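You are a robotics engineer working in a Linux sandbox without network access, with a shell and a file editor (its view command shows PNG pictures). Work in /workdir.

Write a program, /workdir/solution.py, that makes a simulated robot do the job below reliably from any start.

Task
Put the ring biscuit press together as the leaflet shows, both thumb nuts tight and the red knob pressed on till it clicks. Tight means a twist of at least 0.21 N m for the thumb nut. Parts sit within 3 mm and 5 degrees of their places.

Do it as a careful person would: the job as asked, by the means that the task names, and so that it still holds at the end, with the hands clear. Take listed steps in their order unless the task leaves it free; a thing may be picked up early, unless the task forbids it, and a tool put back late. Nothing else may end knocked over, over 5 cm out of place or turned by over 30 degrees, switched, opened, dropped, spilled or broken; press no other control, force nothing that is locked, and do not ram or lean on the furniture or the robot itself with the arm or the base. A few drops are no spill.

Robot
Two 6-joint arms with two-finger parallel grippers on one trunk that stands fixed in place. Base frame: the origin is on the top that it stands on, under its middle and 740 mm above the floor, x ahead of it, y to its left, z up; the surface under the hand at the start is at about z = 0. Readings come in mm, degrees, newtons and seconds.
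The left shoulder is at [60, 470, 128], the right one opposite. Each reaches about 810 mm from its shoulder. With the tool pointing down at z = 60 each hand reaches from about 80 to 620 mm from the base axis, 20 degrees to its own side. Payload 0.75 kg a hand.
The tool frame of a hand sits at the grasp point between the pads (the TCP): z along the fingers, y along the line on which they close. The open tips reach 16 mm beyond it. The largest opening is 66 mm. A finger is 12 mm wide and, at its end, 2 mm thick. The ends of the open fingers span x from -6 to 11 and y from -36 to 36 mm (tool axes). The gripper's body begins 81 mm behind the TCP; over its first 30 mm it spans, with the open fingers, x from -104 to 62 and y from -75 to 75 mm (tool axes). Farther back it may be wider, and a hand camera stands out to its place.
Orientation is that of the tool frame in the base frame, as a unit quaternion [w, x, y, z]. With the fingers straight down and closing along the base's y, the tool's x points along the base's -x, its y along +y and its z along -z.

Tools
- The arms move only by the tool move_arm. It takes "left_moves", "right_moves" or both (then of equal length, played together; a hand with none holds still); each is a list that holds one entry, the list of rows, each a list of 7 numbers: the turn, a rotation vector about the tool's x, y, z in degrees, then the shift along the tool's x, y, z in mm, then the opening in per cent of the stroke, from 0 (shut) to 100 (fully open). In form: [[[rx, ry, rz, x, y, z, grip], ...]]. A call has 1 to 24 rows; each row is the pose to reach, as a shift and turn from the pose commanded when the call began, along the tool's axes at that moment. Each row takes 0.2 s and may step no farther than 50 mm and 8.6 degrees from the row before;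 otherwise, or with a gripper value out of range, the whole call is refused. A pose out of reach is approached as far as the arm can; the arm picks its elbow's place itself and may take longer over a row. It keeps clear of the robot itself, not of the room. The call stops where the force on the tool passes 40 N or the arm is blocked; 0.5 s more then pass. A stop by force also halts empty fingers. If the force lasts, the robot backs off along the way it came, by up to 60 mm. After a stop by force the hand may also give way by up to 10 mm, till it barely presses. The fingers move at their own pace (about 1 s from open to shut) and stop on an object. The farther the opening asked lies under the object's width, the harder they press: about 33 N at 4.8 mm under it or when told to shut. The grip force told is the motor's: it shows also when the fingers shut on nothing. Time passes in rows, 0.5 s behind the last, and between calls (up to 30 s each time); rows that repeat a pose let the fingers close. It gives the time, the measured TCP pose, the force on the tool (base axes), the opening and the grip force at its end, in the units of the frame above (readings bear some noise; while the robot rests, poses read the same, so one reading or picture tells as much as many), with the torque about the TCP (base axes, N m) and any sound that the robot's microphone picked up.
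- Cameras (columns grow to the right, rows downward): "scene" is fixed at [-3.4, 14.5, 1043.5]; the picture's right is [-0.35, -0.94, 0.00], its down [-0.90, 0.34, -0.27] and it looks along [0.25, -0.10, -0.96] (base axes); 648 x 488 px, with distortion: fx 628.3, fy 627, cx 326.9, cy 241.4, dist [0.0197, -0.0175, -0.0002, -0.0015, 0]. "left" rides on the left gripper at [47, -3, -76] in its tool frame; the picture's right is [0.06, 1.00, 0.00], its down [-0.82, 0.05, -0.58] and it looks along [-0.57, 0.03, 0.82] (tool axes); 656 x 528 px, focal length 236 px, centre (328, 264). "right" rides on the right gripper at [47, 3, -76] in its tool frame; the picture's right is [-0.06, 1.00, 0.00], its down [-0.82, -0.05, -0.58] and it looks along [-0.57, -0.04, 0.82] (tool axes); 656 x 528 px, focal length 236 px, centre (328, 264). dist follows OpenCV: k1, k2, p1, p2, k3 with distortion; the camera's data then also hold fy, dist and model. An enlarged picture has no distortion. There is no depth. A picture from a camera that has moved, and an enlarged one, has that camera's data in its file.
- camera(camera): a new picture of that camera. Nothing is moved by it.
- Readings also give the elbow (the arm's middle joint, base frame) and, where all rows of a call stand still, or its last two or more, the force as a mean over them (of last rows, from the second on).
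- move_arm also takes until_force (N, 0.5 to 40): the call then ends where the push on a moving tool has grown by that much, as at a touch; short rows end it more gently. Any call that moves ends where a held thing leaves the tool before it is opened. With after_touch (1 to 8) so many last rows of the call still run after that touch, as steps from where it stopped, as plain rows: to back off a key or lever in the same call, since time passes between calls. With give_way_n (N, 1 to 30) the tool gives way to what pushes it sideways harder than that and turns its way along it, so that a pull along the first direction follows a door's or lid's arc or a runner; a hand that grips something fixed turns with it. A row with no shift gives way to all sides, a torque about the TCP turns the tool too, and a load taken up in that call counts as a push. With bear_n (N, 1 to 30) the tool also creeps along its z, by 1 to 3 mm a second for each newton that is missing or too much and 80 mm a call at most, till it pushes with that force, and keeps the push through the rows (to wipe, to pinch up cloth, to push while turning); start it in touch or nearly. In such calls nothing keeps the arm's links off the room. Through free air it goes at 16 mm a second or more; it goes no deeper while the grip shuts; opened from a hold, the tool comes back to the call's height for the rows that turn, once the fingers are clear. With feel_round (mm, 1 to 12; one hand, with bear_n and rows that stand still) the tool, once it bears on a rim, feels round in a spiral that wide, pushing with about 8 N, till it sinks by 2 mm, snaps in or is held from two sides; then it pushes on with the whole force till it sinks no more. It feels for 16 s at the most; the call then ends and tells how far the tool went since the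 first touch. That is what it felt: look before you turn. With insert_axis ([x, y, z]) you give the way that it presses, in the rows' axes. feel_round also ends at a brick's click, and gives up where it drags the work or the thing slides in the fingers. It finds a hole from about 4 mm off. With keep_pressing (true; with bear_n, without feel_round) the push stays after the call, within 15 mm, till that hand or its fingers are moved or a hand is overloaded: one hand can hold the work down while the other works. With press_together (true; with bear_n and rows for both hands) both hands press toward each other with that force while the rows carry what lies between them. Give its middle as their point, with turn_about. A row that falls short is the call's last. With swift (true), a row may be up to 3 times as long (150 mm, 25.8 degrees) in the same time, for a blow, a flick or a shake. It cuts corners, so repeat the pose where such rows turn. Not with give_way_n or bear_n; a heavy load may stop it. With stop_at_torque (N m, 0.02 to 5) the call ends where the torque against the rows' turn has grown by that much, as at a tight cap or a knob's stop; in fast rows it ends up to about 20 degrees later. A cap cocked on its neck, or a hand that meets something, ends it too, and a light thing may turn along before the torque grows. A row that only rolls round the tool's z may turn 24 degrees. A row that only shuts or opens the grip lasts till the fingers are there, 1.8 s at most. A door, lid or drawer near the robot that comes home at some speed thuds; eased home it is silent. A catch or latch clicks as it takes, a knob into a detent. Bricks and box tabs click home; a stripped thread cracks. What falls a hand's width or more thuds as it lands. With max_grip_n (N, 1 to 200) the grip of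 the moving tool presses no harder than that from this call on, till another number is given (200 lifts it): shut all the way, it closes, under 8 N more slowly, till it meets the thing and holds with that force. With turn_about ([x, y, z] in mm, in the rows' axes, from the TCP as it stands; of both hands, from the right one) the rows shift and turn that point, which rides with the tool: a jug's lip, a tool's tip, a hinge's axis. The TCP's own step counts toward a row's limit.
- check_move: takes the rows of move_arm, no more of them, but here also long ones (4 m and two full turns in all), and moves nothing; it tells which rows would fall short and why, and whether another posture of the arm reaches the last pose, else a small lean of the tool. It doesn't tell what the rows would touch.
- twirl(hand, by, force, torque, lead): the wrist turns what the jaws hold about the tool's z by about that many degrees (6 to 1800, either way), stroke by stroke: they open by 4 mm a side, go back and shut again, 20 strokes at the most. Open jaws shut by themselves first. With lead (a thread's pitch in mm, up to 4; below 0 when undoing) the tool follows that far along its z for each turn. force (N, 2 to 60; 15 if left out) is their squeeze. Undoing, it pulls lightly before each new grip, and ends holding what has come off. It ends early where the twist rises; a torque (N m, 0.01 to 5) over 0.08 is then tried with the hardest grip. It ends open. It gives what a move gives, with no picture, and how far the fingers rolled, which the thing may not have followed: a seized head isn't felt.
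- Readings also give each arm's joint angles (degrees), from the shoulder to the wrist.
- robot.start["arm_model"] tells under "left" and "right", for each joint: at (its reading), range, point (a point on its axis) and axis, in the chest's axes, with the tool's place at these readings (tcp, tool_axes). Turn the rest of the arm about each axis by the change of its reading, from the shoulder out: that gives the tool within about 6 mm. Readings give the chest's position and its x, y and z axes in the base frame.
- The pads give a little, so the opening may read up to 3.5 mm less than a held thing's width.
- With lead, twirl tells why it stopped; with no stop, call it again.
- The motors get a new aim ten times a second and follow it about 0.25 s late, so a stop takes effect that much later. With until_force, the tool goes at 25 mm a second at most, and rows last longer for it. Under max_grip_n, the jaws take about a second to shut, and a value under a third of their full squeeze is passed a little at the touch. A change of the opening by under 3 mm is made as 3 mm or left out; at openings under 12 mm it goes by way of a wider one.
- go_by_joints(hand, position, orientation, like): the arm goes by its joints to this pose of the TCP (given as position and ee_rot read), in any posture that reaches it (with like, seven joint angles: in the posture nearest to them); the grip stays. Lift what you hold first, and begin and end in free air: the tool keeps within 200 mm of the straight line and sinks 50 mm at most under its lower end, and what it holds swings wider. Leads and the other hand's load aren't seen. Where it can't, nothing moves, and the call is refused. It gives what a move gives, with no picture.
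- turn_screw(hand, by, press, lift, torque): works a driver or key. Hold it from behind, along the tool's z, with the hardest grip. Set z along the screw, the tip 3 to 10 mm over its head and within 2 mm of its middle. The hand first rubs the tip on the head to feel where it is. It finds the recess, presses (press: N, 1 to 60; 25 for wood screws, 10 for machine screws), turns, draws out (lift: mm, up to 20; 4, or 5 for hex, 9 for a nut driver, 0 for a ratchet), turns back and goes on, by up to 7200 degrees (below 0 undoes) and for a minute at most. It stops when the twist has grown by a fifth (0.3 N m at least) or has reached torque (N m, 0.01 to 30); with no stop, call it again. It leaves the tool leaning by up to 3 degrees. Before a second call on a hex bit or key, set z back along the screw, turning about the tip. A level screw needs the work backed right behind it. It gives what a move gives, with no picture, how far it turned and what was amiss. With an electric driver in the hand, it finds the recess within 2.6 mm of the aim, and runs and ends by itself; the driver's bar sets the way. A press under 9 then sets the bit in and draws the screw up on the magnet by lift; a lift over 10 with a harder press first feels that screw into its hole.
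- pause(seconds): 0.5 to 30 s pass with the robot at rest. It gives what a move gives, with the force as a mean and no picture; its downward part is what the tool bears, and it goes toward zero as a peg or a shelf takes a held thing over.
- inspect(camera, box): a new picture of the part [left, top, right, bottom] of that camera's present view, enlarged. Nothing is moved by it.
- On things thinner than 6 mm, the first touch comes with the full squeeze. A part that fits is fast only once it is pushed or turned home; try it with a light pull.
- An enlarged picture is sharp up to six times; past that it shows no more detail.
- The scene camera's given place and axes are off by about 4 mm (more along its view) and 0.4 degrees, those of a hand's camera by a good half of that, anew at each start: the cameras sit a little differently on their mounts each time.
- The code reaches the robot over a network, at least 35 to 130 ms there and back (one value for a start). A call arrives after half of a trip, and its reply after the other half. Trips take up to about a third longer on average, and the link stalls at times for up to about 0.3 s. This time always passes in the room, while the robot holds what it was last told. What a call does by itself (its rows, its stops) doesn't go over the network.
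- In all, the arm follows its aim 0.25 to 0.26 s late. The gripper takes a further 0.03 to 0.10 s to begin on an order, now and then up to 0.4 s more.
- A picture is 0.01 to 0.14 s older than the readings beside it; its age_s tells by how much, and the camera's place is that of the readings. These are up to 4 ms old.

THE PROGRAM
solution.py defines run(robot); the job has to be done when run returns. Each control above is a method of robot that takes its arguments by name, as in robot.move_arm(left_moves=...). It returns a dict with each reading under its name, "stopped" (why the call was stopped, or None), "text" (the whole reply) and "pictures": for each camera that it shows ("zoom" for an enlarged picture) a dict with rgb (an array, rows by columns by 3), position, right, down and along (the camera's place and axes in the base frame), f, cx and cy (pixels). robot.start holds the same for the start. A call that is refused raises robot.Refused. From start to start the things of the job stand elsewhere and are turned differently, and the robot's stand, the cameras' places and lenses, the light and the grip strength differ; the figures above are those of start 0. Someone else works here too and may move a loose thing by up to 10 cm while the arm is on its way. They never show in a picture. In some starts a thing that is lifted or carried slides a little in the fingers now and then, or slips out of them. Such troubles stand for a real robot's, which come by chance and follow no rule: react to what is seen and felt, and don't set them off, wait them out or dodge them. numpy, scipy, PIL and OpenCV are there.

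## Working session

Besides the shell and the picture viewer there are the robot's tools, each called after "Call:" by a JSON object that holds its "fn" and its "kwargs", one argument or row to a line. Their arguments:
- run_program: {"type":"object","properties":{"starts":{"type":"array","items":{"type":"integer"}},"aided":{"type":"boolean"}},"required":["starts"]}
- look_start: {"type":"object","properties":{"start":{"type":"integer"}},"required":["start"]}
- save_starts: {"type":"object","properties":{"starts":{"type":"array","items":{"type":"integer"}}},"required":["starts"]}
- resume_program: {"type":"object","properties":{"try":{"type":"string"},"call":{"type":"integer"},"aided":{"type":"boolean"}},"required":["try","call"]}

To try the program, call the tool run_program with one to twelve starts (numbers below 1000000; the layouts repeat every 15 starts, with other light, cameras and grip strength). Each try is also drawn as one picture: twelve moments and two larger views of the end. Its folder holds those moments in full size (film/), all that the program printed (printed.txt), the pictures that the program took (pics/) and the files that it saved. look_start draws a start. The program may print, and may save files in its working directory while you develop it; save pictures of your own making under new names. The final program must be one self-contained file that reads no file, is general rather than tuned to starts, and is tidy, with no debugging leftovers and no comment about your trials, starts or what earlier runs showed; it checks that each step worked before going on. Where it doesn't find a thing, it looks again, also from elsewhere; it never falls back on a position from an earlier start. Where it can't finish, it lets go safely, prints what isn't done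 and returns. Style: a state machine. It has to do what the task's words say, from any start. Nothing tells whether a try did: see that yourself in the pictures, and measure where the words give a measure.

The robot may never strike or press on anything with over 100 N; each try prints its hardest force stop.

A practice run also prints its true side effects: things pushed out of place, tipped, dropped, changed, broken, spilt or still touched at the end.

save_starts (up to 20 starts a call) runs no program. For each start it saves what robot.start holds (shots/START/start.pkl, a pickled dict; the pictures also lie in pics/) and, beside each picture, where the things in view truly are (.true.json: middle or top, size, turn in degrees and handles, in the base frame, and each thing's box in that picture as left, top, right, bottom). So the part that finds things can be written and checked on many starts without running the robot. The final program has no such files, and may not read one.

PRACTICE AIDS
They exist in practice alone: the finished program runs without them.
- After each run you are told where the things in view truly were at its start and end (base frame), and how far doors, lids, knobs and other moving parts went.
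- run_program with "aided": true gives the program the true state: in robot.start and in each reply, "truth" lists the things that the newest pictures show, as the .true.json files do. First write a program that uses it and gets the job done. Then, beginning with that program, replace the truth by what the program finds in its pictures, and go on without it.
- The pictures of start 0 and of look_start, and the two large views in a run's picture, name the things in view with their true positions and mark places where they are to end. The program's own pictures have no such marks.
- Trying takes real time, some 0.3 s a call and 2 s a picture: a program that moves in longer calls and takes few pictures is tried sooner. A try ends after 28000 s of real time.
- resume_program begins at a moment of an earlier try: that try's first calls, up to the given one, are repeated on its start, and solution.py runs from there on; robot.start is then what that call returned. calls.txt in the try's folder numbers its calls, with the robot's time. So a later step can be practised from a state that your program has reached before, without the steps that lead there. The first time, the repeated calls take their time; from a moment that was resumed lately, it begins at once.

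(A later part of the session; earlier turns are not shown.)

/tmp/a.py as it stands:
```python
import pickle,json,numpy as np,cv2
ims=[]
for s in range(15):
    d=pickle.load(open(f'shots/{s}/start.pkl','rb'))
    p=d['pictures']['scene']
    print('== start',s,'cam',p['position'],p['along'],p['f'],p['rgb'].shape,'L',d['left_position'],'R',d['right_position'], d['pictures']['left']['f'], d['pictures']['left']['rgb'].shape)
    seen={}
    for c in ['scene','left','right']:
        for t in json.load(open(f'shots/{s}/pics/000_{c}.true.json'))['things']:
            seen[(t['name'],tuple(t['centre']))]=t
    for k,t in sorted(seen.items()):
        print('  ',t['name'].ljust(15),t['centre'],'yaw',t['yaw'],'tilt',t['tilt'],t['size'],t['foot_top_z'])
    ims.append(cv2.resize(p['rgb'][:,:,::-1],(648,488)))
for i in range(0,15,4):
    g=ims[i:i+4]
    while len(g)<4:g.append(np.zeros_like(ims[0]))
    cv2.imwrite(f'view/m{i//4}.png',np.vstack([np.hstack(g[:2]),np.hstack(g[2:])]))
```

```bash
cd /workdir; sed -i "s/t\['yaw'\]/t.get('yaw')/; s/t\['tilt'\]/t.get('tilt')/; s/t\['size'\],t\['foot_top_z'\]/t.get('foot_top_z')/" /tmp/a.py; python3 /tmp/a.py | tail -n +18
```

```text
== start 1 cam [-44.7 566.8 908.9] [ 0.3113 -0.5104 -0.8016] 531.1 (488, 648, 3) L [396.6, 469.9, 290.4] R [280.5, -360.3, 296.8] 235.7 (528, 656, 3)
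   catch dish      [161.0, -202.0, 17.0] yaw 75.0 tilt 0 [8.0, 26.0]
   die cup         [188.0, -290.0, 20.0] yaw -87.0 tilt 0 [8.0, 31.0]
   dough barrel    [345.0, -284.0, 52.0] yaw -178.0 tilt 0 [8.0, 96.0]
   draining board  [247.0, -276.0, 8.0] yaw -87.0 tilt 0 [0.0, 16.0]
   narrow bridge   [249.0, 224.0, 14.0] yaw -88.0 tilt 0 [8.0, 20.0]
   palm knob       [270.0, -358.0, 24.0] yaw -132.0 tilt 0 [8.0, 40.0]
   peg board       [257.0, 220.0, 14.0] yaw -90.0 tilt 0 [0.0, 28.0]
   plunger         [420.0, -185.0, 49.0] yaw 88.0 tilt 56 [-4.0, 101.0]
   press stand     [257.0, -44.0, 100.0] yaw -89.0 tilt 0 [0.0, 200.0]
   ring die        [191.0, -360.0, 23.0] yaw -87.0 tilt 0 [8.0, 38.0]
   spacer sleeve   [332.0, 235.0, 51.0] yaw -90.0 tilt 0 [8.0, 93.0]
   spacer sleeve   [332.0, 295.0, 51.0] yaw -90.0 tilt 0 [8.0, 93.0]
   tea towel       [270.0, -577.0, 22.0] yaw None tilt None None
   thumb nut       [373.0, 96.0, 8.0] yaw 105.0 tilt 0 [0.0, 16.0]
   thumb nut       [381.0, 197.0, 8.0] yaw -101.0 tilt 0 [0.0, 16.0]
   wide yoke       [135.0, 232.0, 11.0] yaw 104.0 tilt 8 [0.0, 23.0]
== start 2 cam [-210.4  441.7  805.9] [ 0.451  -0.4894 -0.7464] 611.2 (488, 648, 3) L [346.1, 75.4, 225.2] R [270.5, -229.1, 313.3] 235.7 (528, 656, 3)
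   catch dish      [64.0, -160.0, 9.0] yaw 71.0 tilt 0 [0.0, 18.0]
   die cup         [197.0, -240.0, 20.0] yaw -90.0 tilt 0 [8.0, 31.0]
   dough barrel    [353.0, -146.0, 52.0] yaw 155.0 tilt 0 [8.0, 96.0]
   draining board  [257.0, -230.0, 8.0] yaw -90.0 tilt 0 [0.0, 16.0]
   narrow bridge   [267.0, 285.0, 14.0] yaw -90.0 tilt 0 [8.0, 20.0]
   palm knob       [432.0, -234.0, 16.0] yaw 93.0 tilt 180 [0.0, 32.0]
   peg board       [257.0, 270.0, 14.0] yaw -90.0 tilt 0 [0.0, 28.0]
   plunger         [293.0, -246.0, 72.0] yaw -61.0 tilt 0 [8.0, 136.0]
   press leaflet   [527.0, 20.0, 133.0] yaw -90.0 tilt 0 [0.0, 265.0]
   press stand     [310.0, -1.0, 100.0] yaw -42.0 tilt 0 [0.0, 200.0]
   ring die        [197.0, -310.0, 23.0] yaw -90.0 tilt 0 [8.0, 38.0]
   spacer sleeve   [332.0, 285.0, 51.0] yaw -90.0 tilt 0 [8.0, 93.0]
   spacer sleeve   [332.0, 345.0, 51.0] yaw -90.0 tilt 0 [8.0, 93.0]
   thumb nut       [275.0, 167.0, 16.0] yaw 23.0 tilt 0 [8.0, 24.0]
   thumb nut       [362.0, 170.0, 16.0] yaw -30.0 tilt 0 [8.0, 24.0]
   wide yoke       [180.0, 209.0, 13.0] yaw 92.0 tilt 0 [8.0, 18.0]
== start 3 cam [-87.7   2.2 656. ] [ 0.566   0.0177 -0.8242] 343.5 (488, 648, 3) L [346.3, 73.8, 225.0] R [356.2, -218.9, 227.1] 235.7 (528, 656, 3)
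   catch dish      [197.0, -160.0, 17.0] yaw -90.0 tilt 0 [8.0, 26.0]
   die cup         [197.0, -240.0, 20.0] yaw -90.0 tilt 0 [8.0, 31.0]
   dough barrel    [420.0, -242.0, 20.0] yaw 92.0 tilt 90 [-4.0, 43.0]
   draining board  [257.0, -230.0, 8.0] yaw -90.0 tilt 0 [0.0, 16.0]
   narrow bridge   [252.0, 279.0, 14.0] yaw -97.0 tilt 0 [8.0, 20.0]
   palm knob       [391.0, -172.0, 19.0] yaw -177.0 tilt 66 [-7.0, 45.0]
   peg board       [240.0, 266.0, 14.0] yaw -97.0 tilt 0 [0.0, 28.0]
   plunger         [307.0, -174.0, 72.0] yaw 71.0 tilt 0 [8.0, 136.0]
   press leaflet   [532.0, 29.0, 133.0] yaw -90.0 tilt 0 [0.0, 265.0]
   press stand     [312.0, 37.0, 100.0] yaw 177.0 tilt 0 [0.0, 200.0]
   ring die        [197.0, -310.0, 23.0] yaw -90.0 tilt 0 [8.0, 38.0]
   spacer sleeve   [317.0, 271.0, 51.0] yaw -97.0 tilt 0 [8.0, 93.0]
   spacer sleeve   [324.0, 331.0, 51.0] yaw -97.0 tilt 0 [8.0, 93.0]
   thumb nut       [361.0, 265.0, 9.0] yaw -31.0 tilt 11 [-2.0, 21.0]
   thumb nut       [386.0, 201.0, 8.0] yaw -23.0 tilt 0 [0.0, 16.0]
   wide yoke       [136.0, 306.0, 13.0] yaw 28.0 tilt 0 [8.0, 18.0]
== start 4 cam [-199.1   30.3 1109.9] [ 0.3903  0.0029 -0.9207] 543.1 (488, 648, 3) L [396.8, 469.9, 298.7] R [312.8, -331.8, 303.4] 235.7 (528, 656, 3)
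   catch dish      [193.0, -214.0, 17.0] yaw -93.0 tilt 0 [8.0, 26.0]
   die cup         [188.0, -293.0, 20.0] yaw -93.0 tilt 0 [8.0, 31.0]
   dough barrel    [279.0, -469.0, 21.0] yaw 174.0 tilt 88 [-8.0, 50.0]
   draining board  [249.0, -287.0, 8.0] yaw -93.0 tilt 0 [0.0, 16.0]
   narrow bridge   [266.0, 266.0, 14.0] yaw -88.0 tilt 0 [8.0, 20.0]
   palm knob       [370.0, -373.0, 19.0] yaw 39.0 tilt 19 [-5.0, 44.0]
   peg board       [257.0, 251.0, 14.0] yaw -88.0 tilt 0 [0.0, 28.0]
   plunger         [350.0, -282.0, 72.0] yaw 137.0 tilt 0 [8.0, 136.0]
   press stand     [257.0, -30.0, 100.0] yaw -90.0 tilt 0 [0.0, 200.0]
   ring die        [184.0, -363.0, 23.0] yaw -93.0 tilt 0 [8.0, 38.0]
   spacer sleeve   [328.0, 329.0, 51.0] yaw -88.0 tilt 0 [8.0, 93.0]
   spacer sleeve   [331.0, 269.0, 51.0] yaw -88.0 tilt 0 [8.0, 93.0]
   tea towel       [271.0, -578.0, 20.0] yaw None tilt None None
   thumb nut       [305.0, 133.0, 11.0] yaw 147.0 tilt 38 [-7.0, 29.0]
   thumb nut       [375.0, 244.0, 12.0] yaw 168.0 tilt 46 [-6.0, 30.0]
   wide yoke       [152.0, 244.0, 13.0] yaw -55.0 tilt 0 [8.0, 18.0]
== start 5 cam [  84.2  109.1 1027.7] [ 0.1503 -0.0657 -0.9864] 560.3 (488, 648, 3) L [334.6, 117.2, 268.7] R [318.5, -156.1, 254.0] 235.7 (528, 656, 3)
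   catch dish      [153.0, -106.0, 9.0] yaw 97.0 tilt 0 [0.0, 18.0]
   die cup         [247.0, -190.0, 20.0] yaw -90.0 tilt 0 [8.0, 31.0]
   dough barrel    [324.0, -109.0, 52.0] yaw 140.0 tilt 0 [8.0, 96.0]
   draining board  [307.0, -180.0, 8.0] yaw -90.0 tilt 0 [0.0, 16.0]
   narrow bridge   [247.0, 238.0, 14.0] yaw 172.0 tilt 0 [8.0, 20.0]
   palm knob       [457.0, -177.0, 21.0] yaw -97.0 tilt 98 [-5.0, 47.0]
   peg board       [303.0, 328.0, 14.0] yaw -101.0 tilt 0 [0.0, 28.0]
   plunger         [310.0, -203.0, 72.0] yaw 23.0 tilt 0 [8.0, 136.0]
   press leaflet   [581.0, 89.0, 133.0] yaw -89.0 tilt 0 [0.0, 265.0]
   press stand     [307.0, 62.0, 100.0] yaw -89.0 tilt 0 [0.0, 200.0]
   ring die        [247.0, -260.0, 23.0] yaw -90.0 tilt 0 [8.0, 38.0]
   spacer sleeve   [379.0, 329.0, 51.0] yaw -101.0 tilt 0 [8.0, 93.0]
   spacer sleeve   [391.0, 387.0, 51.0] yaw -101.0 tilt 0 [8.0, 93.0]
   thumb nut       [353.0, 227.0, 16.0] yaw 79.0 tilt 0 [8.0, 24.0]
   thumb nut       [375.0, 278.0, 16.0] yaw 79.0 tilt 0 [8.0, 24.0]
   wide yoke       [285.0, 370.0, 13.0] yaw 53.0 tilt 0 [8.0, 18.0]
== start 6 cam [-175.6  244.5 1371.3] [ 0.3077 -0.1135 -0.9447] 658.0 (488, 648, 3) L [313.8, 164.8, 263.1] R [331.2, -125.7, 256.9] 235.7 (528, 656, 3)
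   catch dish      [247.0, -110.0, 17.0] yaw -90.0 tilt 0 [8.0, 26.0]
   die cup         [247.0, -190.0, 20.0] yaw -90.0 tilt 0 [8.0, 31.0]
   dough barrel    [398.0, -101.0, 52.0] yaw -63.0 tilt 0 [8.0, 96.0]
   draining board  [307.0, -180.0, 8.0] yaw -90.0 tilt 0 [0.0, 16.0]
   narrow bridge   [267.0, 444.0, 13.0] yaw 70.0 tilt 5 [0.0, 26.0]
   palm knob       [337.0, -180.0, 24.0] yaw 90.0 tilt 0 [8.0, 40.0]
   peg board       [307.0, 320.0, 14.0] yaw -90.0 tilt 0 [0.0, 28.0]
   plunger         [410.0, -193.0, 72.0] yaw -171.0 tilt 0 [8.0, 136.0]
   press leaflet   [576.0, 48.0, 133.0] yaw -89.0 tilt 0 [0.0, 265.0]
   press stand     [307.0, 70.0, 100.0] yaw -90.0 tilt 0 [0.0, 200.0]
   ring die        [233.0, -316.0, 15.0] yaw 4.0 tilt 0 [0.0, 30.0]
   spacer sleeve   [382.0, 335.0, 51.0] yaw -90.0 tilt 0 [8.0, 93.0]
   spacer sleeve   [382.0, 395.0, 51.0] yaw -90.0 tilt 0 [8.0, 93.0]
   thumb nut       [245.0, 335.0, 16.0] yaw 81.0 tilt 0 [8.0, 24.0]
   thumb nut       [375.0, 230.0, 16.0] yaw 90.0 tilt 0 [8.0, 24.0]
   wide yoke       [199.0, 231.0, 12.0] yaw 164.0 tilt 5 [0.0, 24.0]
== start 7 cam [-171.3  314.4 1327. ] [ 0.2974 -0.2587 -0.919 ] 658.0 (488, 648, 3) L [349.5, 58.2, 223.8] R [357.5, -264.6, 226.0] 235.7 (528, 656, 3)
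   catch dish      [247.0, -160.0, 17.0] yaw -90.0 tilt 0 [8.0, 26.0]
   die cup         [247.0, -240.0, 20.0] yaw -90.0 tilt 0 [8.0, 31.0]
   dough barrel    [408.0, -226.0, 52.0] yaw -72.0 tilt 0 [8.0, 96.0]
   draining board  [307.0, -230.0, 8.0] yaw -90.0 tilt 0 [0.0, 16.0]
   narrow bridge   [305.0, 283.0, 14.0] yaw -92.0 tilt 0 [8.0, 20.0]
   palm knob       [325.0, -193.0, 24.0] yaw 64.0 tilt 0 [8.0, 40.0]
   peg board       [310.0, 275.0, 14.0] yaw -91.0 tilt 0 [0.0, 28.0]
   plunger         [272.0, -338.0, 72.0] yaw -147.0 tilt 0 [8.0, 136.0]
   press leaflet   [581.0, 15.0, 133.0] yaw -90.0 tilt 0 [0.0, 265.0]
   press stand     [313.0, 26.0, 100.0] yaw -89.0 tilt 0 [0.0, 200.0]
   ring die        [112.0, -151.0, 15.0] yaw -178.0 tilt 0 [0.0, 30.0]
   spacer sleeve   [386.0, 288.0, 51.0] yaw -91.0 tilt 0 [8.0, 93.0]
   spacer sleeve   [387.0, 348.0, 51.0] yaw -91.0 tilt 0 [8.0, 93.0]
   thumb nut       [221.0, 177.0, 16.0] yaw 132.0 tilt 0 [8.0, 24.0]
   thumb nut       [301.0, 173.0, 16.0] yaw -21.0 tilt 0 [8.0, 24.0]
   wide yoke       [207.0, 344.0, 13.0] yaw -60.0 tilt 0 [8.0, 18.0]
== start 8 cam [-132.2  350.5 1383.9] [ 0.3034 -0.255  -0.9181] 658.0 (488, 648, 3) L [350.9, 53.3, 225.0] R [360.6, -213.0, 226.9] 235.7 (528, 656, 3)
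   catch dish      [297.0, -160.0, 17.0] yaw -90.0 tilt 0 [8.0, 26.0]
   die cup         [297.0, -240.0, 20.0] yaw -90.0 tilt 0 [8.0, 31.0]
   dough barrel    [404.0, -147.0, 52.0] yaw 3.0 tilt 0 [8.0, 96.0]
   draining board  [357.0, -230.0, 8.0] yaw -90.0 tilt 0 [0.0, 16.0]
   narrow bridge   [237.0, 264.0, 13.0] yaw 8.0 tilt 5 [0.0, 27.0]
   palm knob       [436.0, -218.0, 24.0] yaw -30.0 tilt 0 [8.0, 40.0]
   peg board       [354.0, 278.0, 14.0] yaw -91.0 tilt 0 [0.0, 28.0]
   plunger         [560.0, -286.0, 12.0] yaw -89.0 tilt 96 [-15.0, 38.0]
   press leaflet   [628.0, 59.0, 133.0] yaw -90.0 tilt 0 [0.0, 265.0]
   press stand     [394.0, 24.0, 100.0] yaw -85.0 tilt 0 [0.0, 200.0]
   ring die        [297.0, -310.0, 23.0] yaw -90.0 tilt 0 [8.0, 38.0]
   spacer sleeve   [429.0, 292.0, 51.0] yaw -91.0 tilt 0 [8.0, 93.0]
   spacer sleeve   [430.0, 352.0, 51.0] yaw -91.0 tilt 0 [8.0, 93.0]
   thumb nut       [249.0, 184.0, 16.0] yaw 60.0 tilt 0 [8.0, 24.0]
   thumb nut       [474.0, 196.0, 11.0] yaw -49.0 tilt 37 [-7.0, 28.0]
   wide yoke       [242.0, 372.0, 12.0] yaw 144.0 tilt 5 [0.0, 24.0]
== start 9 cam [ -21.4   61.5 1382.1] [ 0.2702 -0.0429 -0.9619] 658.0 (488, 648, 3) L [341.6, 95.7, 225.7] R [299.4, -189.3, 283.6] 235.7 (528, 656, 3)
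   catch dish      [290.0, -166.0, 17.0] yaw -88.0 tilt 0 [8.0, 26.0]
   die cup         [293.0, -245.0, 20.0] yaw -88.0 tilt 0 [8.0, 31.0]
   dough barrel    [509.0, -221.0, 20.0] yaw 77.0 tilt 90 [-3.0, 43.0]
   draining board  [352.0, -233.0, 8.0] yaw -88.0 tilt 0 [0.0, 16.0]
   narrow bridge   [367.0, 285.0, 14.0] yaw -90.0 tilt 0 [8.0, 20.0]
   palm knob       [363.0, -312.0, 24.0] yaw 9.0 tilt 0 [8.0, 40.0]
   peg board       [357.0, 270.0, 14.0] yaw -90.0 tilt 0 [0.0, 28.0]
   plunger         [362.0, -171.0, 72.0] yaw 177.0 tilt 0 [8.0, 136.0]
   press leaflet   [631.0, 22.0, 133.0] yaw -89.0 tilt 0 [0.0, 265.0]
   press stand     [395.0, 12.0, 100.0] yaw -109.0 tilt 0 [0.0, 200.0]
   ring die        [296.0, -315.0, 23.0] yaw -88.0 tilt 0 [8.0, 38.0]
   spacer sleeve   [432.0, 285.0, 51.0] yaw -90.0 tilt 0 [8.0, 93.0]
   spacer sleeve   [432.0, 345.0, 51.0] yaw -90.0 tilt 0 [8.0, 93.0]
   thumb nut       [342.0, 162.0, 16.0] yaw 126.0 tilt 0 [8.0, 24.0]
   thumb nut       [475.0, 223.0, 12.0] yaw 173.0 tilt 44 [-5.0, 28.0]
   wide yoke       [252.0, 346.0, 13.0] yaw 44.0 tilt 0 [8.0, 18.0]
== start 10 cam [-81.3  10.9 665.7] [ 0.6601  0.0922 -0.7455] 298.4 (488, 648, 3) L [321.4, 150.5, 263.0] R [331.5, -125.3, 225.4] 235.7 (528, 656, 3)
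   catch dish      [243.0, -109.0, 17.0] yaw -91.0 tilt 0 [8.0, 26.0]
   die cup         [241.0, -189.0, 20.0] yaw -91.0 tilt 0 [8.0, 31.0]
   dough barrel    [323.0, -131.0, 52.0] yaw 139.0 tilt 0 [8.0, 96.0]
   draining board  [301.0, -181.0, 8.0] yaw -91.0 tilt 0 [0.0, 16.0]
   narrow bridge   [290.0, 350.0, 14.0] yaw -93.0 tilt 0 [8.0, 20.0]
   palm knob       [429.0, -63.0, 16.0] yaw -25.0 tilt 0 [0.0, 32.0]
   peg board       [280.0, 336.0, 14.0] yaw -93.0 tilt 0 [0.0, 28.0]
   plunger         [507.0, -201.0, 12.0] yaw 80.0 tilt 96 [-19.0, 42.0]
   press leaflet   [579.0, 84.0, 133.0] yaw -89.0 tilt 0 [0.0, 265.0]
   press stand     [317.0, 51.0, 100.0] yaw -91.0 tilt 0 [0.0, 200.0]
   ring die        [238.0, -298.0, 21.0] yaw 179.0 tilt 21 [0.0, 42.0]
   spacer sleeve   [355.0, 346.0, 51.0] yaw -93.0 tilt 0 [8.0, 93.0]
   spacer sleeve   [359.0, 406.0, 51.0] yaw -93.0 tilt 0 [8.0, 93.0]
   thumb nut       [271.0, 238.0, 16.0] yaw -41.0 tilt 0 [8.0, 24.0]
   thumb nut       [398.0, 226.0, 14.0] yaw -91.0 tilt 90 [-6.0, 33.0]
   wide yoke       [213.0, 355.0, 13.0] yaw -93.0 tilt 0 [8.0, 18.0]
== start 11 cam [-461.2  695.4 1045.9] [ 0.4932 -0.5044 -0.7087] 658.0 (488, 648, 3) L [343.1, 89.1, 224.1] R [314.0, -164.4, 250.2] 235.7 (528, 656, 3)
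   catch dish      [197.0, -160.0, 17.0] yaw -90.0 tilt 0 [8.0, 26.0]
   die cup         [197.0, -240.0, 20.0] yaw -90.0 tilt 0 [8.0, 31.0]
   dough barrel    [354.0, -197.0, 52.0] yaw 10.0 tilt 0 [8.0, 96.0]
   draining board  [257.0, -230.0, 8.0] yaw -90.0 tilt 0 [0.0, 16.0]
   narrow bridge   [269.0, 386.0, 13.0] yaw -91.0 tilt 5 [0.0, 27.0]
   palm knob       [267.0, -321.0, 24.0] yaw 124.0 tilt 0 [8.0, 40.0]
   peg board       [257.0, 270.0, 14.0] yaw -90.0 tilt 0 [0.0, 28.0]
   plunger         [315.0, -136.0, 72.0] yaw 20.0 tilt 0 [8.0, 136.0]
   press leaflet   [527.0, 20.0, 133.0] yaw -90.0 tilt 0 [0.0, 265.0]
   press stand     [261.0, 42.0, 100.0] yaw -85.0 tilt 0 [0.0, 200.0]
   ring die        [185.0, -351.0, 20.0] yaw -49.0 tilt 19 [-3.0, 44.0]
   spacer sleeve   [332.0, 285.0, 51.0] yaw -90.0 tilt 0 [8.0, 93.0]
   spacer sleeve   [332.0, 345.0, 51.0] yaw -90.0 tilt 0 [8.0, 93.0]
   thumb nut       [376.0, 191.0, 11.0] yaw 104.0 tilt 41 [-6.0, 29.0]
   thumb nut       [377.0, 361.0, 9.0] yaw -130.0 tilt 10 [-2.0, 21.0]
   wide yoke       [159.0, 249.0, 13.0] yaw -124.0 tilt 0 [8.0, 18.0]
== start 12 cam [-580.9 1109.6 1094.2] [ 0.4659 -0.67   -0.578 ] 658.0 (488, 648, 3) L [351.1, 48.8, 223.5] R [389.1, -342.2, 271.8] 235.7 (528, 656, 3)
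   catch dish      [195.0, -160.0, 17.0] yaw -90.0 tilt 0 [8.0, 26.0]
   die cup         [196.0, -240.0, 20.0] yaw -90.0 tilt 0 [8.0, 31.0]
   dough barrel    [298.0, -125.0, 52.0] yaw -35.0 tilt 0 [8.0, 96.0]
   draining board  [255.0, -229.0, 8.0] yaw -90.0 tilt 0 [0.0, 16.0]
   narrow bridge   [267.0, 285.0, 14.0] yaw -90.0 tilt 0 [8.0, 20.0]
   palm knob       [266.0, -306.0, 24.0] yaw -3.0 tilt 0 [8.0, 40.0]
   peg board       [257.0, 270.0, 14.0] yaw -90.0 tilt 0 [0.0, 28.0]
   plunger         [363.0, -270.0, 72.0] yaw 149.0 tilt 0 [8.0, 136.0]
   press leaflet   [527.0, 20.0, 133.0] yaw -90.0 tilt 0 [0.0, 265.0]
   press stand     [266.0, 14.0, 100.0] yaw -89.0 tilt 0 [0.0, 200.0]
   ring die        [196.0, -310.0, 23.0] yaw -90.0 tilt 0 [8.0, 38.0]
   spacer sleeve   [332.0, 285.0, 51.0] yaw -90.0 tilt 0 [8.0, 93.0]
   spacer sleeve   [332.0, 345.0, 51.0] yaw -90.0 tilt 0 [8.0, 93.0]
   thumb nut       [225.0, 174.0, 16.0] yaw -139.0 tilt 0 [8.0, 24.0]
   thumb nut       [374.0, 178.0, 12.0] yaw -22.0 tilt 50 [-6.0, 30.0]
   wide yoke       [136.0, 285.0, 12.0] yaw 111.0 tilt 7 [0.0, 23.0]
== start 13 cam [-93.   14.2 651.7] [ 0.5044  0.1074 -0.8568] 317.8 (488, 648, 3) L [331.0, 126.5, 225.8] R [311.6, -168.5, 249.5] 235.7 (528, 656, 3)
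   catch dish      [153.0, -101.0, 9.0] yaw 39.0 tilt 0 [0.0, 18.0]
   die cup         [247.0, -190.0, 20.0] yaw -90.0 tilt 0 [8.0, 31.0]
   dough barrel    [465.0, -71.0, 42.0] yaw -149.0 tilt 52 [-3.0, 88.0]
   draining board  [307.0, -180.0, 8.0] yaw -90.0 tilt 0 [0.0, 16.0]
   narrow bridge   [322.0, 308.0, 14.0] yaw -87.0 tilt 0 [8.0, 20.0]
   palm knob       [411.0, -284.0, 24.0] yaw 70.0 tilt 0 [8.0, 40.0]
   peg board       [303.0, 321.0, 14.0] yaw -91.0 tilt 0 [0.0, 28.0]
   plunger         [408.0, -180.0, 72.0] yaw -108.0 tilt 0 [8.0, 136.0]
   press leaflet   [578.0, 71.0, 133.0] yaw -90.0 tilt 0 [0.0, 265.0]
   press stand     [358.0, 72.0, 100.0] yaw 162.0 tilt 0 [0.0, 200.0]
   ring die        [240.0, -315.0, 15.0] yaw 45.0 tilt 0 [0.0, 30.0]
   spacer sleeve   [378.0, 334.0, 51.0] yaw -91.0 tilt 0 [8.0, 93.0]
   spacer sleeve   [379.0, 394.0, 51.0] yaw -91.0 tilt 0 [8.0, 93.0]
   thumb nut       [233.0, 223.0, 16.0] yaw 51.0 tilt 0 [8.0, 24.0]
   thumb nut       [406.0, 280.0, 16.0] yaw 46.0 tilt 0 [8.0, 24.0]
   wide yoke       [239.0, 416.0, 13.0] yaw -81.0 tilt 0 [8.0, 18.0]
== start 14 cam [ -95.   130.8 1368.2] [ 0.2616 -0.1093 -0.959 ] 658.0 (488, 648, 3) L [289.6, 22.1, 223.5] R [368.1, -266.0, 250.0] 235.7 (528, 656, 3)
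   catch dish      [247.0, -160.0, 17.0] yaw -90.0 tilt 0 [8.0, 26.0]
   die cup         [247.0, -240.0, 20.0] yaw -90.0 tilt 0 [8.0, 31.0]
   dough barrel    [361.0, -123.0, 52.0] yaw -44.0 tilt 0 [8.0, 96.0]
   draining board  [307.0, -230.0, 8.0] yaw -90.0 tilt 0 [0.0, 16.0]
   narrow bridge   [303.0, 272.0, 14.0] yaw -95.0 tilt 0 [8.0, 20.0]
   palm knob       [456.0, -230.0, 21.0] yaw 37.0 tilt 98 [-5.0, 47.0]
   peg board       [292.0, 258.0, 14.0] yaw -95.0 tilt 0 [0.0, 28.0]
   plunger         [408.0, -326.0, 72.0] yaw 51.0 tilt 0 [8.0, 136.0]
   press leaflet   [577.0, 20.0, 133.0] yaw -90.0 tilt 0 [0.0, 265.0]
   press stand     [307.0, 20.0, 100.0] yaw -90.0 tilt 0 [0.0, 200.0]
   ring die        [244.0, -367.0, 15.0] yaw -158.0 tilt 0 [0.0, 30.0]
   spacer sleeve   [368.0, 267.0, 51.0] yaw -95.0 tilt 0 [8.0, 93.0]
   spacer sleeve   [372.0, 327.0, 51.0] yaw -95.0 tilt 0 [8.0, 93.0]
   thumb nut       [378.0, 206.0, 16.0] yaw 103.0 tilt 0 [8.0, 24.0]
   thumb nut       [430.0, 152.0, 8.0] yaw 141.0 tilt 0 [0.0, 16.0]
   wide yoke       [224.0, 318.0, 13.0] yaw 93.0 tilt 0 [8.0, 18.0]
```

View /workdir/view/m0.png

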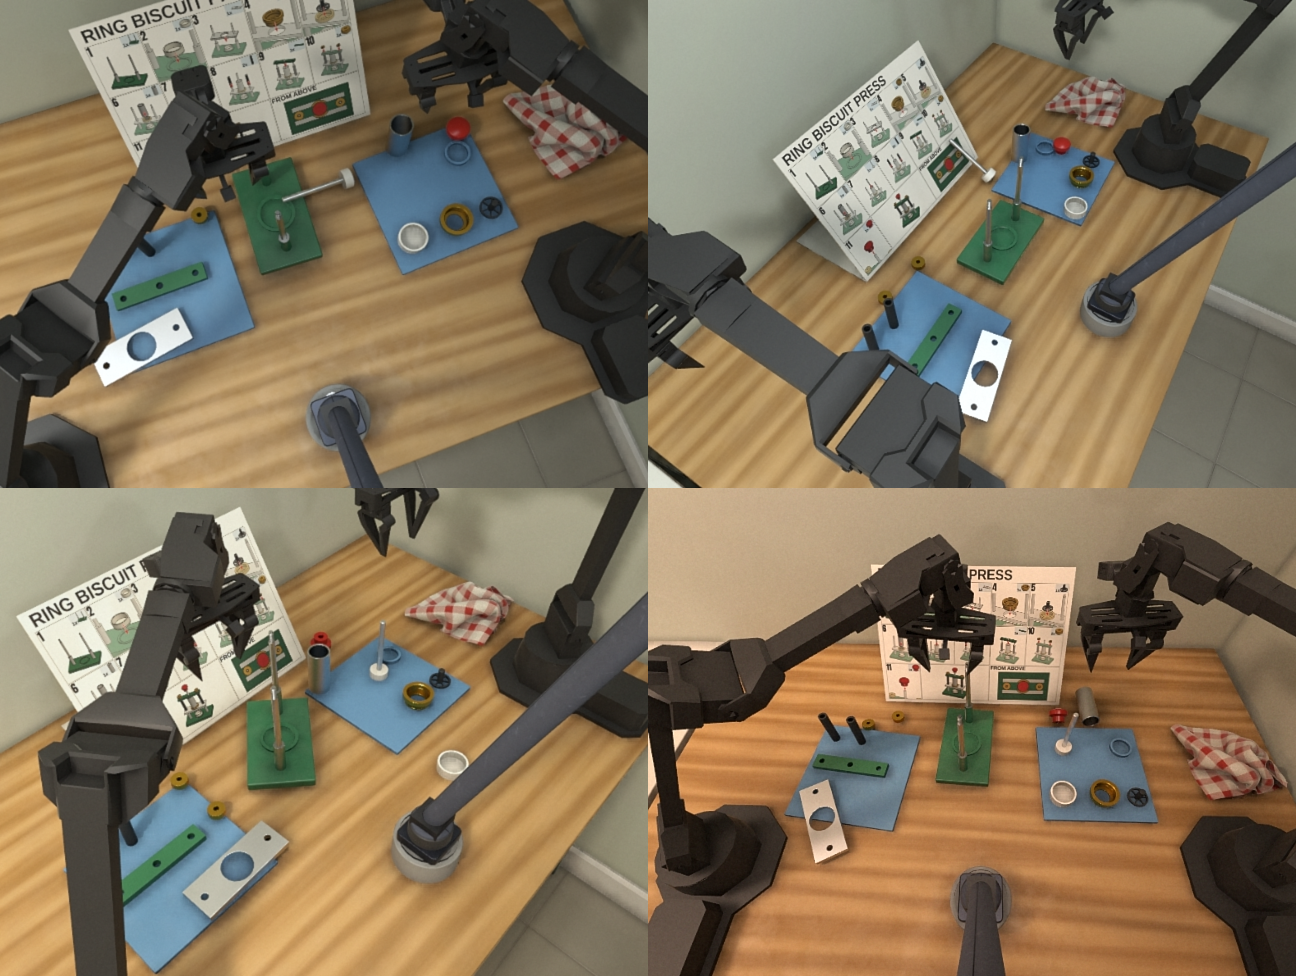

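View /workdir/view/m1.png

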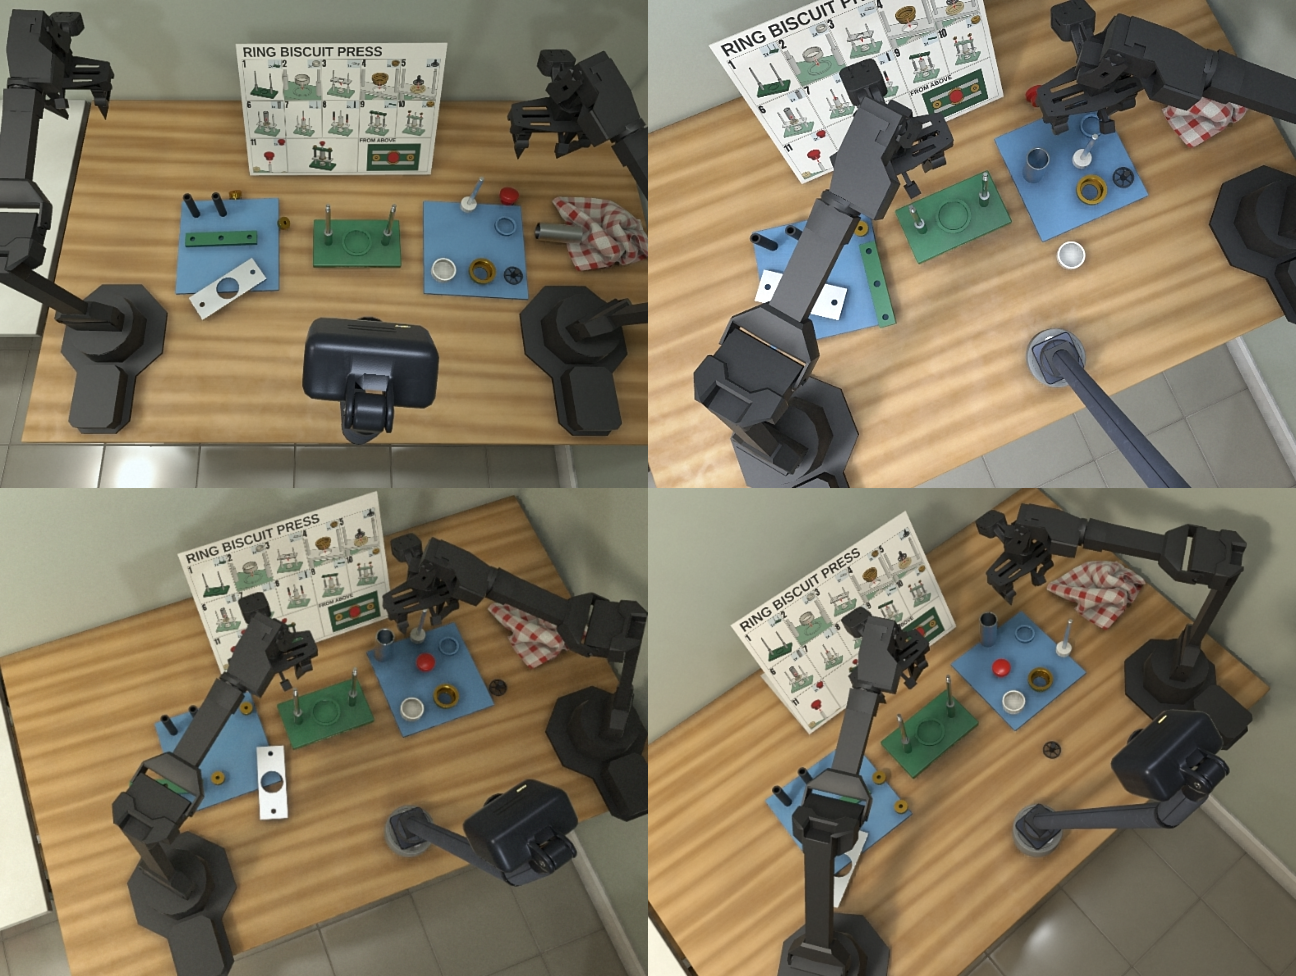

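View /workdir/view/m2.png

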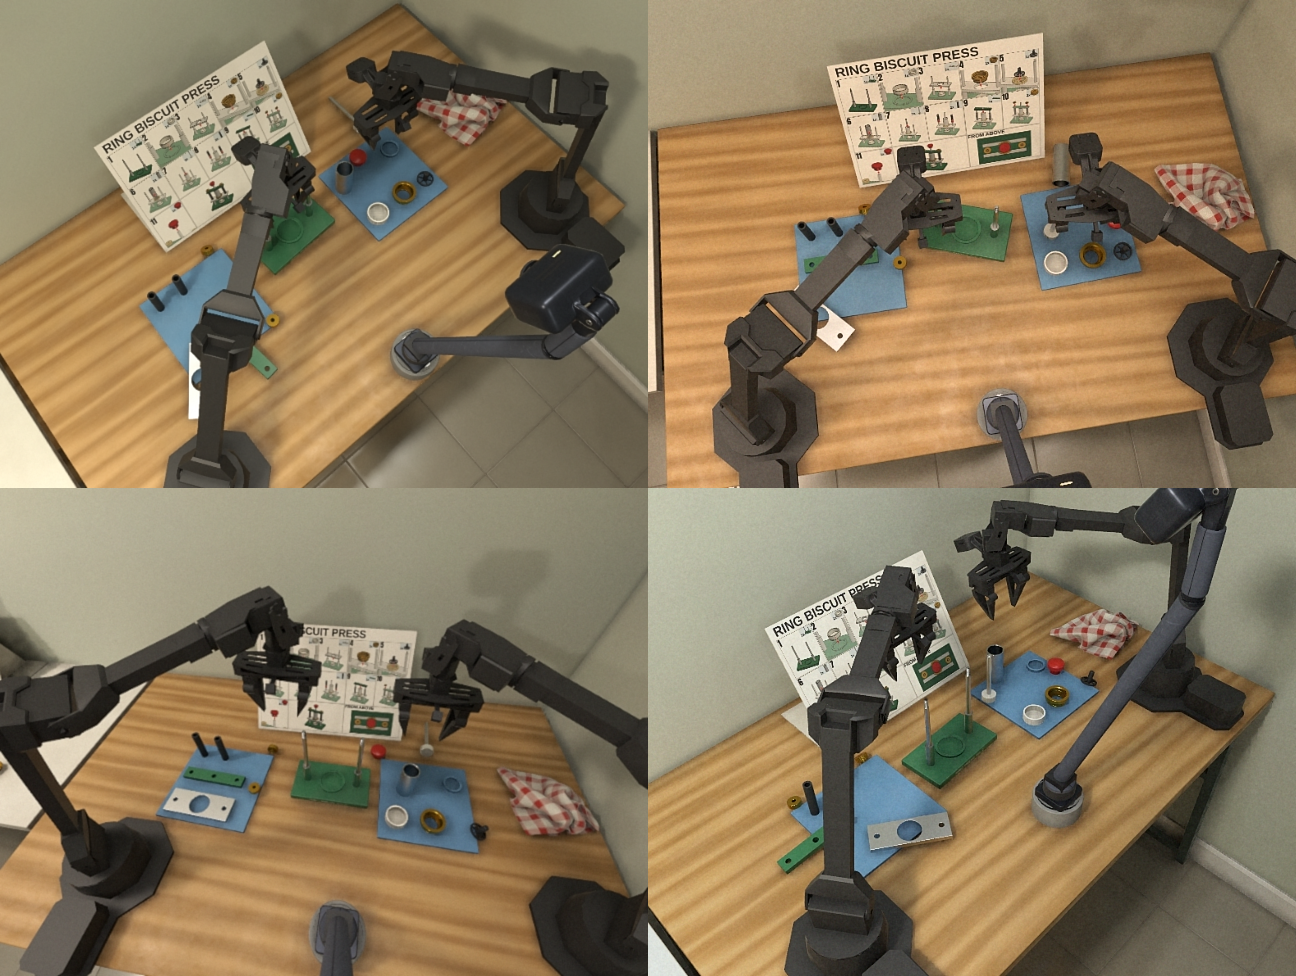

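View /workdir/view/m3.png

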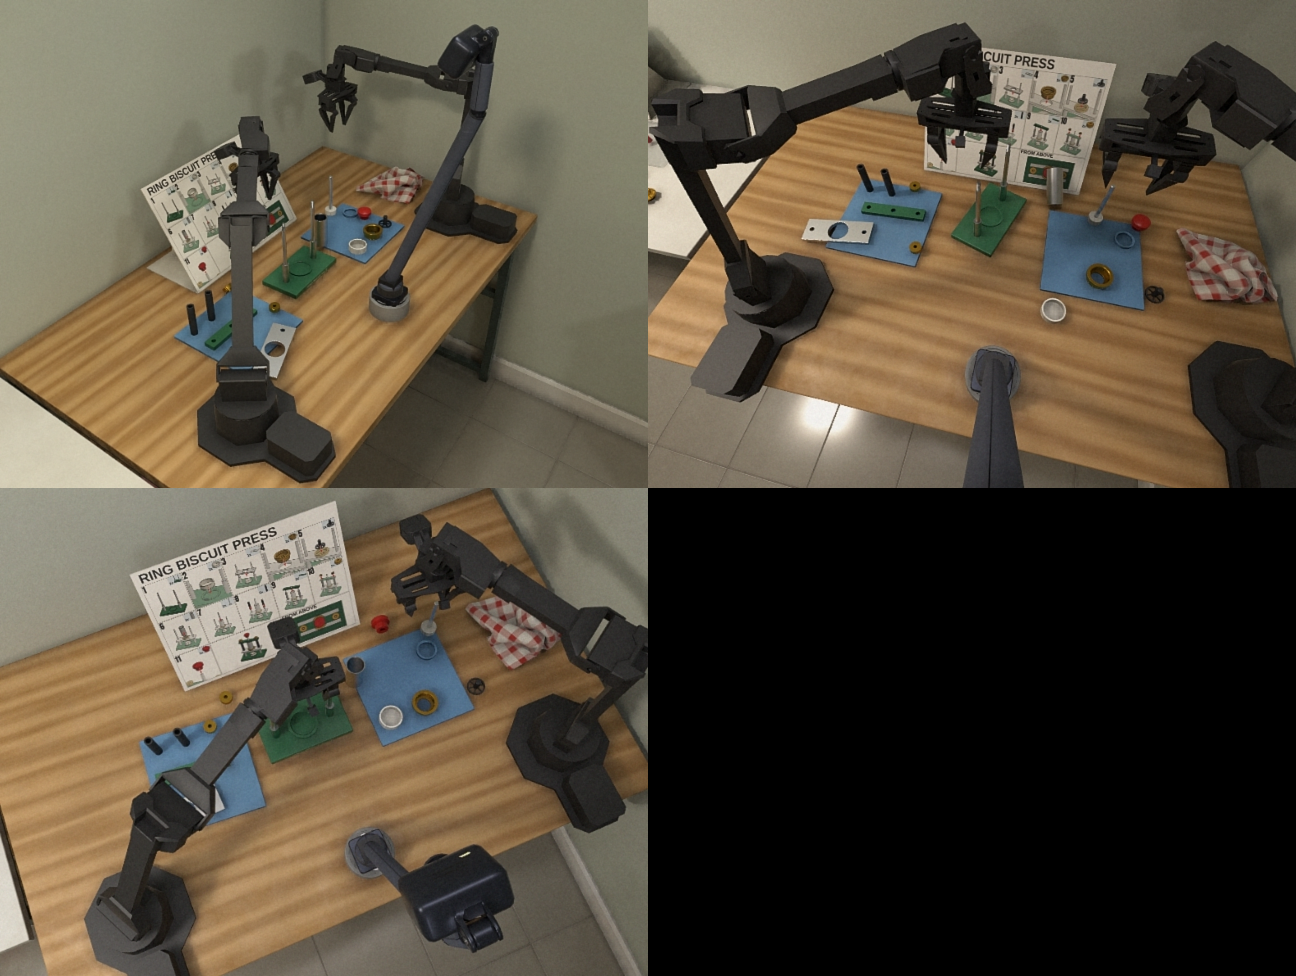

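```bash
cd /workdir; cat > solution.py <<'E'
import numpy as np, cv2, time
def run(robot):
    def z(name,box,cam='scene'):
        r=robot.inspect(camera=cam,box=box)
        p=r['pictures']['zoom']
        print(name,{k:(v if k!='rgb' else v.shape) for k,v in p.items()}, list(r.keys()))
        cv2.imwrite(name+'.png',p['rgb'][:,:,::-1])
        return r
    r=z('leaf_all',[230,35,455,185])
    print(r['text'])
    z('leaf_a',[235,55,345,140])
    z('leaf_b',[340,55,450,140])
    z('leaf_c',[240,100,350,180])
    z('leaf_d',[335,100,445,180])
    z('stand',[305,195,410,275])
    z('right',[415,170,535,305])
    z('left',[170,180,295,325])
    print(dir(robot))
E
```

```text
(no output)
```

Call:
{"fn": "run_program", "kwargs": {
  "starts": [4],
  "aided": true
}}

```text
start 4: the program ran to its end; ended at 1 s after 8 calls; force stops 0; side effects: none; picture: runs/003_start4/film.png
truly, at the start (base frame, mm): press stand middle [257.0, -30.0, 100.0], turned -90.0 degrees; catch dish middle [193.0, -214.0, 17.0], turned -93.0 degrees; wide yoke middle [152.0, 244.0, 13.0], turned -55.0 degrees; die cup middle [188.0, -293.0, 20.0], turned -93.0 degrees; ring die middle [184.0, -363.0, 23.0], turned -93.0 degrees; dough barrel middle [279.0, -469.0, 21.0], turned 174.0 degrees; plunger middle [350.0, -282.0, 72.0], turned 137.0 degrees; spacer sleeve middle [328.0, 329.0, 51.0], turned -88.0 degrees; spacer sleeve middle [331.0, 269.0, 51.0], turned -88.0 degrees; narrow bridge middle [266.0, 266.0, 14.0], turned -88.0 degrees; thumb nut middle [375.0, 244.0, 12.0], turned 168.0 degrees; thumb nut middle [305.0, 133.0, 11.0], turned 147.0 degrees; palm knob middle [370.0, -373.0, 19.0], turned 39.0 degrees; draining board middle [249.0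, -287.0, 8.0], turned -93.0 degrees; tea towel middle [271.0, -578.0, 20.0], its own corners [[292.0, -493.0, 1.0], [215.0, -600.0, 1.0], [223.0, -662.0, 15.0], [361.0, -521.0, 1.0]], 23% lying open; peg board middle [257.0, 251.0, 14.0], turned -88.0 degrees
truly, at the end (base frame, mm): press stand middle [257.0, -30.0, 100.0], turned -90.0 degrees; catch dish middle [193.0, -214.0, 17.0], turned -93.0 degrees; wide yoke middle [152.0, 244.0, 13.0], turned -55.0 degrees; die cup middle [188.0, -293.0, 20.0], turned -93.0 degrees; ring die middle [184.0, -363.0, 23.0], turned -93.0 degrees; dough barrel middle [279.0, -469.0, 21.0], turned 174.0 degrees; plunger middle [350.0, -282.0, 72.0], turned 137.0 degrees; spacer sleeve middle [328.0, 329.0, 51.0], turned -88.0 degrees; spacer sleeve middle [331.0, 269.0, 51.0], turned -88.0 degrees; narrow bridge middle [266.0, 266.0, 14.0], turned -88.0 degrees; thumb nut middle [375.0, 244.0, 12.0], turned 168.0 degrees; thumb nut middle [305.0, 133.0, 11.0], turned 147.0 degrees; palm knob middle [370.0, -373.0, 19.0], turned 39.0 degrees; draining board middle [249.0, -287.0, 8.0], turned -93.0 degrees; tea towel middle [271.0, -578.0, 20.0], its own corners [[292.0, -493.0, 1.0], [215.0, -600.0, 1.0], [223.0, -662.0, 15.0], [361.0, -521.0, 1.0]], 23% lying open; peg board middle [257.0, 251.0, 14.0], turned -88.0 degrees
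1.    ,  0.    ]), 'down': array([-0.9207, -0.0069, -0.3903]), 'along': array([ 0.3903,  0.0029, -0.9207]), 'f': 3119.7, 'cx': -67.2, 'cy': 1070.6, 'age_s': 0.069, 'rgb': (488, 648, 3)} ['stopped', 'text', '5.74 times; it has an f, cx and cy of its own', 'truth', 'pictures']
leaf_c {'position': array([-199.1,   30.3, 1109.9]), 'right': array([ 0.0075, -1.    ,  0.    ]), 'down': array([-0.9207, -0.0069, -0.3903]), 'along': array([ 0.3903,  0.0029, -0.9207]), 'f': 3202.9, 'cx': 511.6, 'cy': 842.1, 'age_s': 0.086, 'rgb': (488, 648, 3)} ['stopped', 'text', '5.90 times; it has an f, cx and cy of its own', 'truth', 'pictures']
leaf_d {'position': array([-199.1,   30.3, 1109.9]), 'right': array([ 0.0075, -1.    ,  0.    ]), 'down': array([-0.9207, -0.0069, -0.3903]), 'along': array([ 0.3903,  0.0029, -0.9207]), 'f': 3200.5, 'cx': -47.9, 'cy': 841.7, 'age_s': 0.079, 'rgb': (488, 648, 3)} ['stopped', 'text', '5.89 times; it has an f, cx and cy of its own', 'truth', 'pictures']
stand {'position': array([-199.1,   30.3, 1109.9]), 'right': array([ 0.0075, -1.    ,  0.    ]), 'down': array([-0.9207, -0.0069, -0.3903]), 'along': array([ 0.3903,  0.0029, -0.9207]), 'f': 3304.7, 'cx': 137.7, 'cy': 282.6, 'age_s': 0.096, 'rgb': (488, 648, 3)} ['stopped', 'text', '6.08 times; it has an f, cx and cy of its own', 'truth', 'pictures']
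right {'position': array([-199.1,   30.3, 1109.9]), 'right': array([ 0.0075, -1.    ,  0.    ]), 'down': array([-0.9207, -0.0069, -0.3903]), 'along': array([ 0.3903,  0.0029, -0.9207]), 'f': 1957.6, 'cx': -209.7, 'cy': 257.7, 'age_s': 0.086, 'rgb': (488, 648, 3)} ['stopped', 'text', '3.60 times; it has an f, cx and cy of its own', 'truth', 'pictures']
left {'position': array([-199.1,   30.3, 1109.9]), 'right': array([ 0.0075, -1.    ,  0.    ]), 'down': array([-0.9207, -0.0069, -0.3903]), 'along': array([ 0.3903,  0.0029, -0.9207]), 'f': 1823.9, 'cx': 640.0, 'cy': 206.3, 'age_s': 0.073, 'rgb': (488, 648, 3)} ['stopped', 'text', '3.36 times; it has an f, cx and cy of its own', 'truth', 'pictures']
['Refused', '__class__', '__delattr__', '__dict__', '__dir__', '__doc__', '__eq__', '__firstlineno__', '__format__', '__ge__', '__getattr__', '__getattribute__', '__getstate__', '__gt__', '__hash__', '__init__', '__init_subclass__', '__le__', '__lt__', '__module__', '__ne__', '__new__', '__reduce__', '__reduce_ex__', '__repr__', '__setattr__', '__sizeof__', '__static_attributes__', '__str__', '__subclasshook__', '__weakref__', '_answer', '_n', 'start']
```

```bash
cd /workdir; ls -R runs/003_start4 | head -60; cat runs/003_start4/calls.txt; head -c 2500 runs/003_start4/printed.txt; python3 - <<'E'
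import cv2,numpy as np,glob
f=lambda n:cv2.imread(glob.glob(f'runs/003_start4/**/{n}.png',recursive=True)[0])
cv2.imwrite('view/a.png',np.vstack([np.hstack([f('leaf_a'),f('leaf_b')]),np.hstack([f('leaf_c'),f('leaf_d')])]))
cv2.imwrite('view/b.png',np.vstack([np.hstack([f('stand'),f('right')]),np.hstack([f('left'),f('leaf_all')])]))
E
```

```text
runs/003_start4:
calls.txt
film
film.png
leaf_a.png
leaf_all.png
leaf_b.png
leaf_c.png
leaf_d.png
left.png
pics
printed.txt
right.png
solution.py
stand.png

runs/003_start4/film:
00_0s.png
01_0s.png
02_0s.png
03_0s.png
04_0s.png
05_0s.png
06_1s.png
07_1s.png
08_1s.png
09_1s.png
10_1s.png
11_1s.png

runs/003_start4/pics:
000_left.json
000_left.png
000_right.json
000_right.png
000_scene.json
000_scene.png
001_zoom.json
001_zoom.png
002_zoom.json
002_zoom.png
003_zoom.json
003_zoom.png
004_zoom.json
004_zoom.png
005_zoom.json
005_zoom.png
006_zoom.json
006_zoom.png
007_zoom.json
007_zoom.png
008_zoom.json
008_zoom.png
1 0.1 s inspect
2 0.3 s inspect
3 0.5 s inspect
4 0.6 s inspect
5 0.8 s inspect
6 0.9 s inspect
7 1.1 s inspect
8 1.3 s inspect
leaf_all {'position': array([-199.1,   30.3, 1109.9]), 'right': array([ 0.0075, -1.    ,  0.    ]), 'down': array([-0.9207, -0.0069, -0.3903]), 'along': array([ 0.3903,  0.0029, -0.9207]), 'f': 1565.3, 'cx': 278.8, 'cy': 622.2, 'age_s': 0.092, 'rgb': (488, 648, 3)} ['stopped', 'text', '2.88 times; it has an f, cx and cy of its own', 'truth', 'pictures']
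2.88 times; it has an f, cx and cy of its own
leaf_a {'position': array([-199.1,   30.3, 1109.9]), 'right': array([ 0.0075, -1.    ,  0.    ]), 'down': array([-0.9207, -0.0069, -0.3903]), 'along': array([ 0.3903,  0.0029, -0.9207]), 'f': 3119.7, 'cx': 535.0, 'cy': 1070.1, 'age_s': 0.099, 'rgb': (488, 648, 3)} ['stopped', 'text', '5.74 times; it has an f, cx and cy of its own', 'truth', 'pictures']
leaf_b {'position': array([-199.1,   30.3, 1109.9]), 'right': array([ 0.0075, -1.    ,  0.    ]), 'down': array([-0.9207, -0.0069, -0.3903]), 'along': array([ 0.3903,  0.0029, -0.9207]), 'f': 3119.7, 'cx': -67.2, 'cy': 1070.6, 'age_s': 0.069, 'rgb': (488, 648, 3)} ['stopped', 'text', '5.74 times; it has an f, cx and cy of its own', 'truth', 'pictures']
leaf_c {'position': array([-199.1,   30.3, 1109.9]), 'right': array([ 0.0075, -1.    ,  0.    ]), 'down': array([-0.9207, -0.0069, -0.3903]), 'along': array([ 0.3903,  0.0029, -0.9207]), 'f': 3202.9, 'cx': 511.6, 'cy': 842.1, 'age_s': 0.086, 'rgb': (488, 648, 3)} ['stopped', 'text', '5.90 times; it has an f, cx and cy of its own', 'truth', 'pictures']
leaf_d {'position': array([-199.1,   30.3, 1109.9]), 'right': array([ 0.0075, -1.    ,  0.    ]), 'down': array([-0.9207, -0.0069, -0.3903]), 'along': array([ 0.3903,  0.0029, -0.9207]), 'f': 3200.5, 'cx': -47.9, 'cy': 841.7, 'age_s': 0.079, 'rgb': (488, 648, 3)} ['stopped', 'text', '5.89 times; it has an f, cx and cy of its own', 'truth', 'pictures']
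stand {'position': array([-199.1,   30.3, 1109.9]), 'right': array([ 0.0075, -1.    ,  0.    ]), 'down': array([-0.9207, -0.0069, -0.3903]), 'along': array([ 0.3903,  0.0029, -0.9207]), 'f': 3304.7, 'cx': 137.7, 'cy': 282.6, 'age_s': 0.096, 'rgb': (488, 648, 3)} ['stopped', 'text', '6.08 times; it has an f, cx and cy of its own', 'truth', 'pictures']
right {'position': array([-199.1,   30.3, 1109.9]), 'right': array([ 0.0075, -1.    ,  0.    ]), 'down': array([-0.9207, -0.0069, -0.3903]), 'along': array([ 0.3903,  0.0029, -0.9207]), 'f': 1957.6, 'cx': -209.7, 'cy': 257.7, 'age_s': 0.086, 'rgb': (488, 648, 3)} ['stopped', 'text', '3.60 times; it has an f, cx and cy of its 
```

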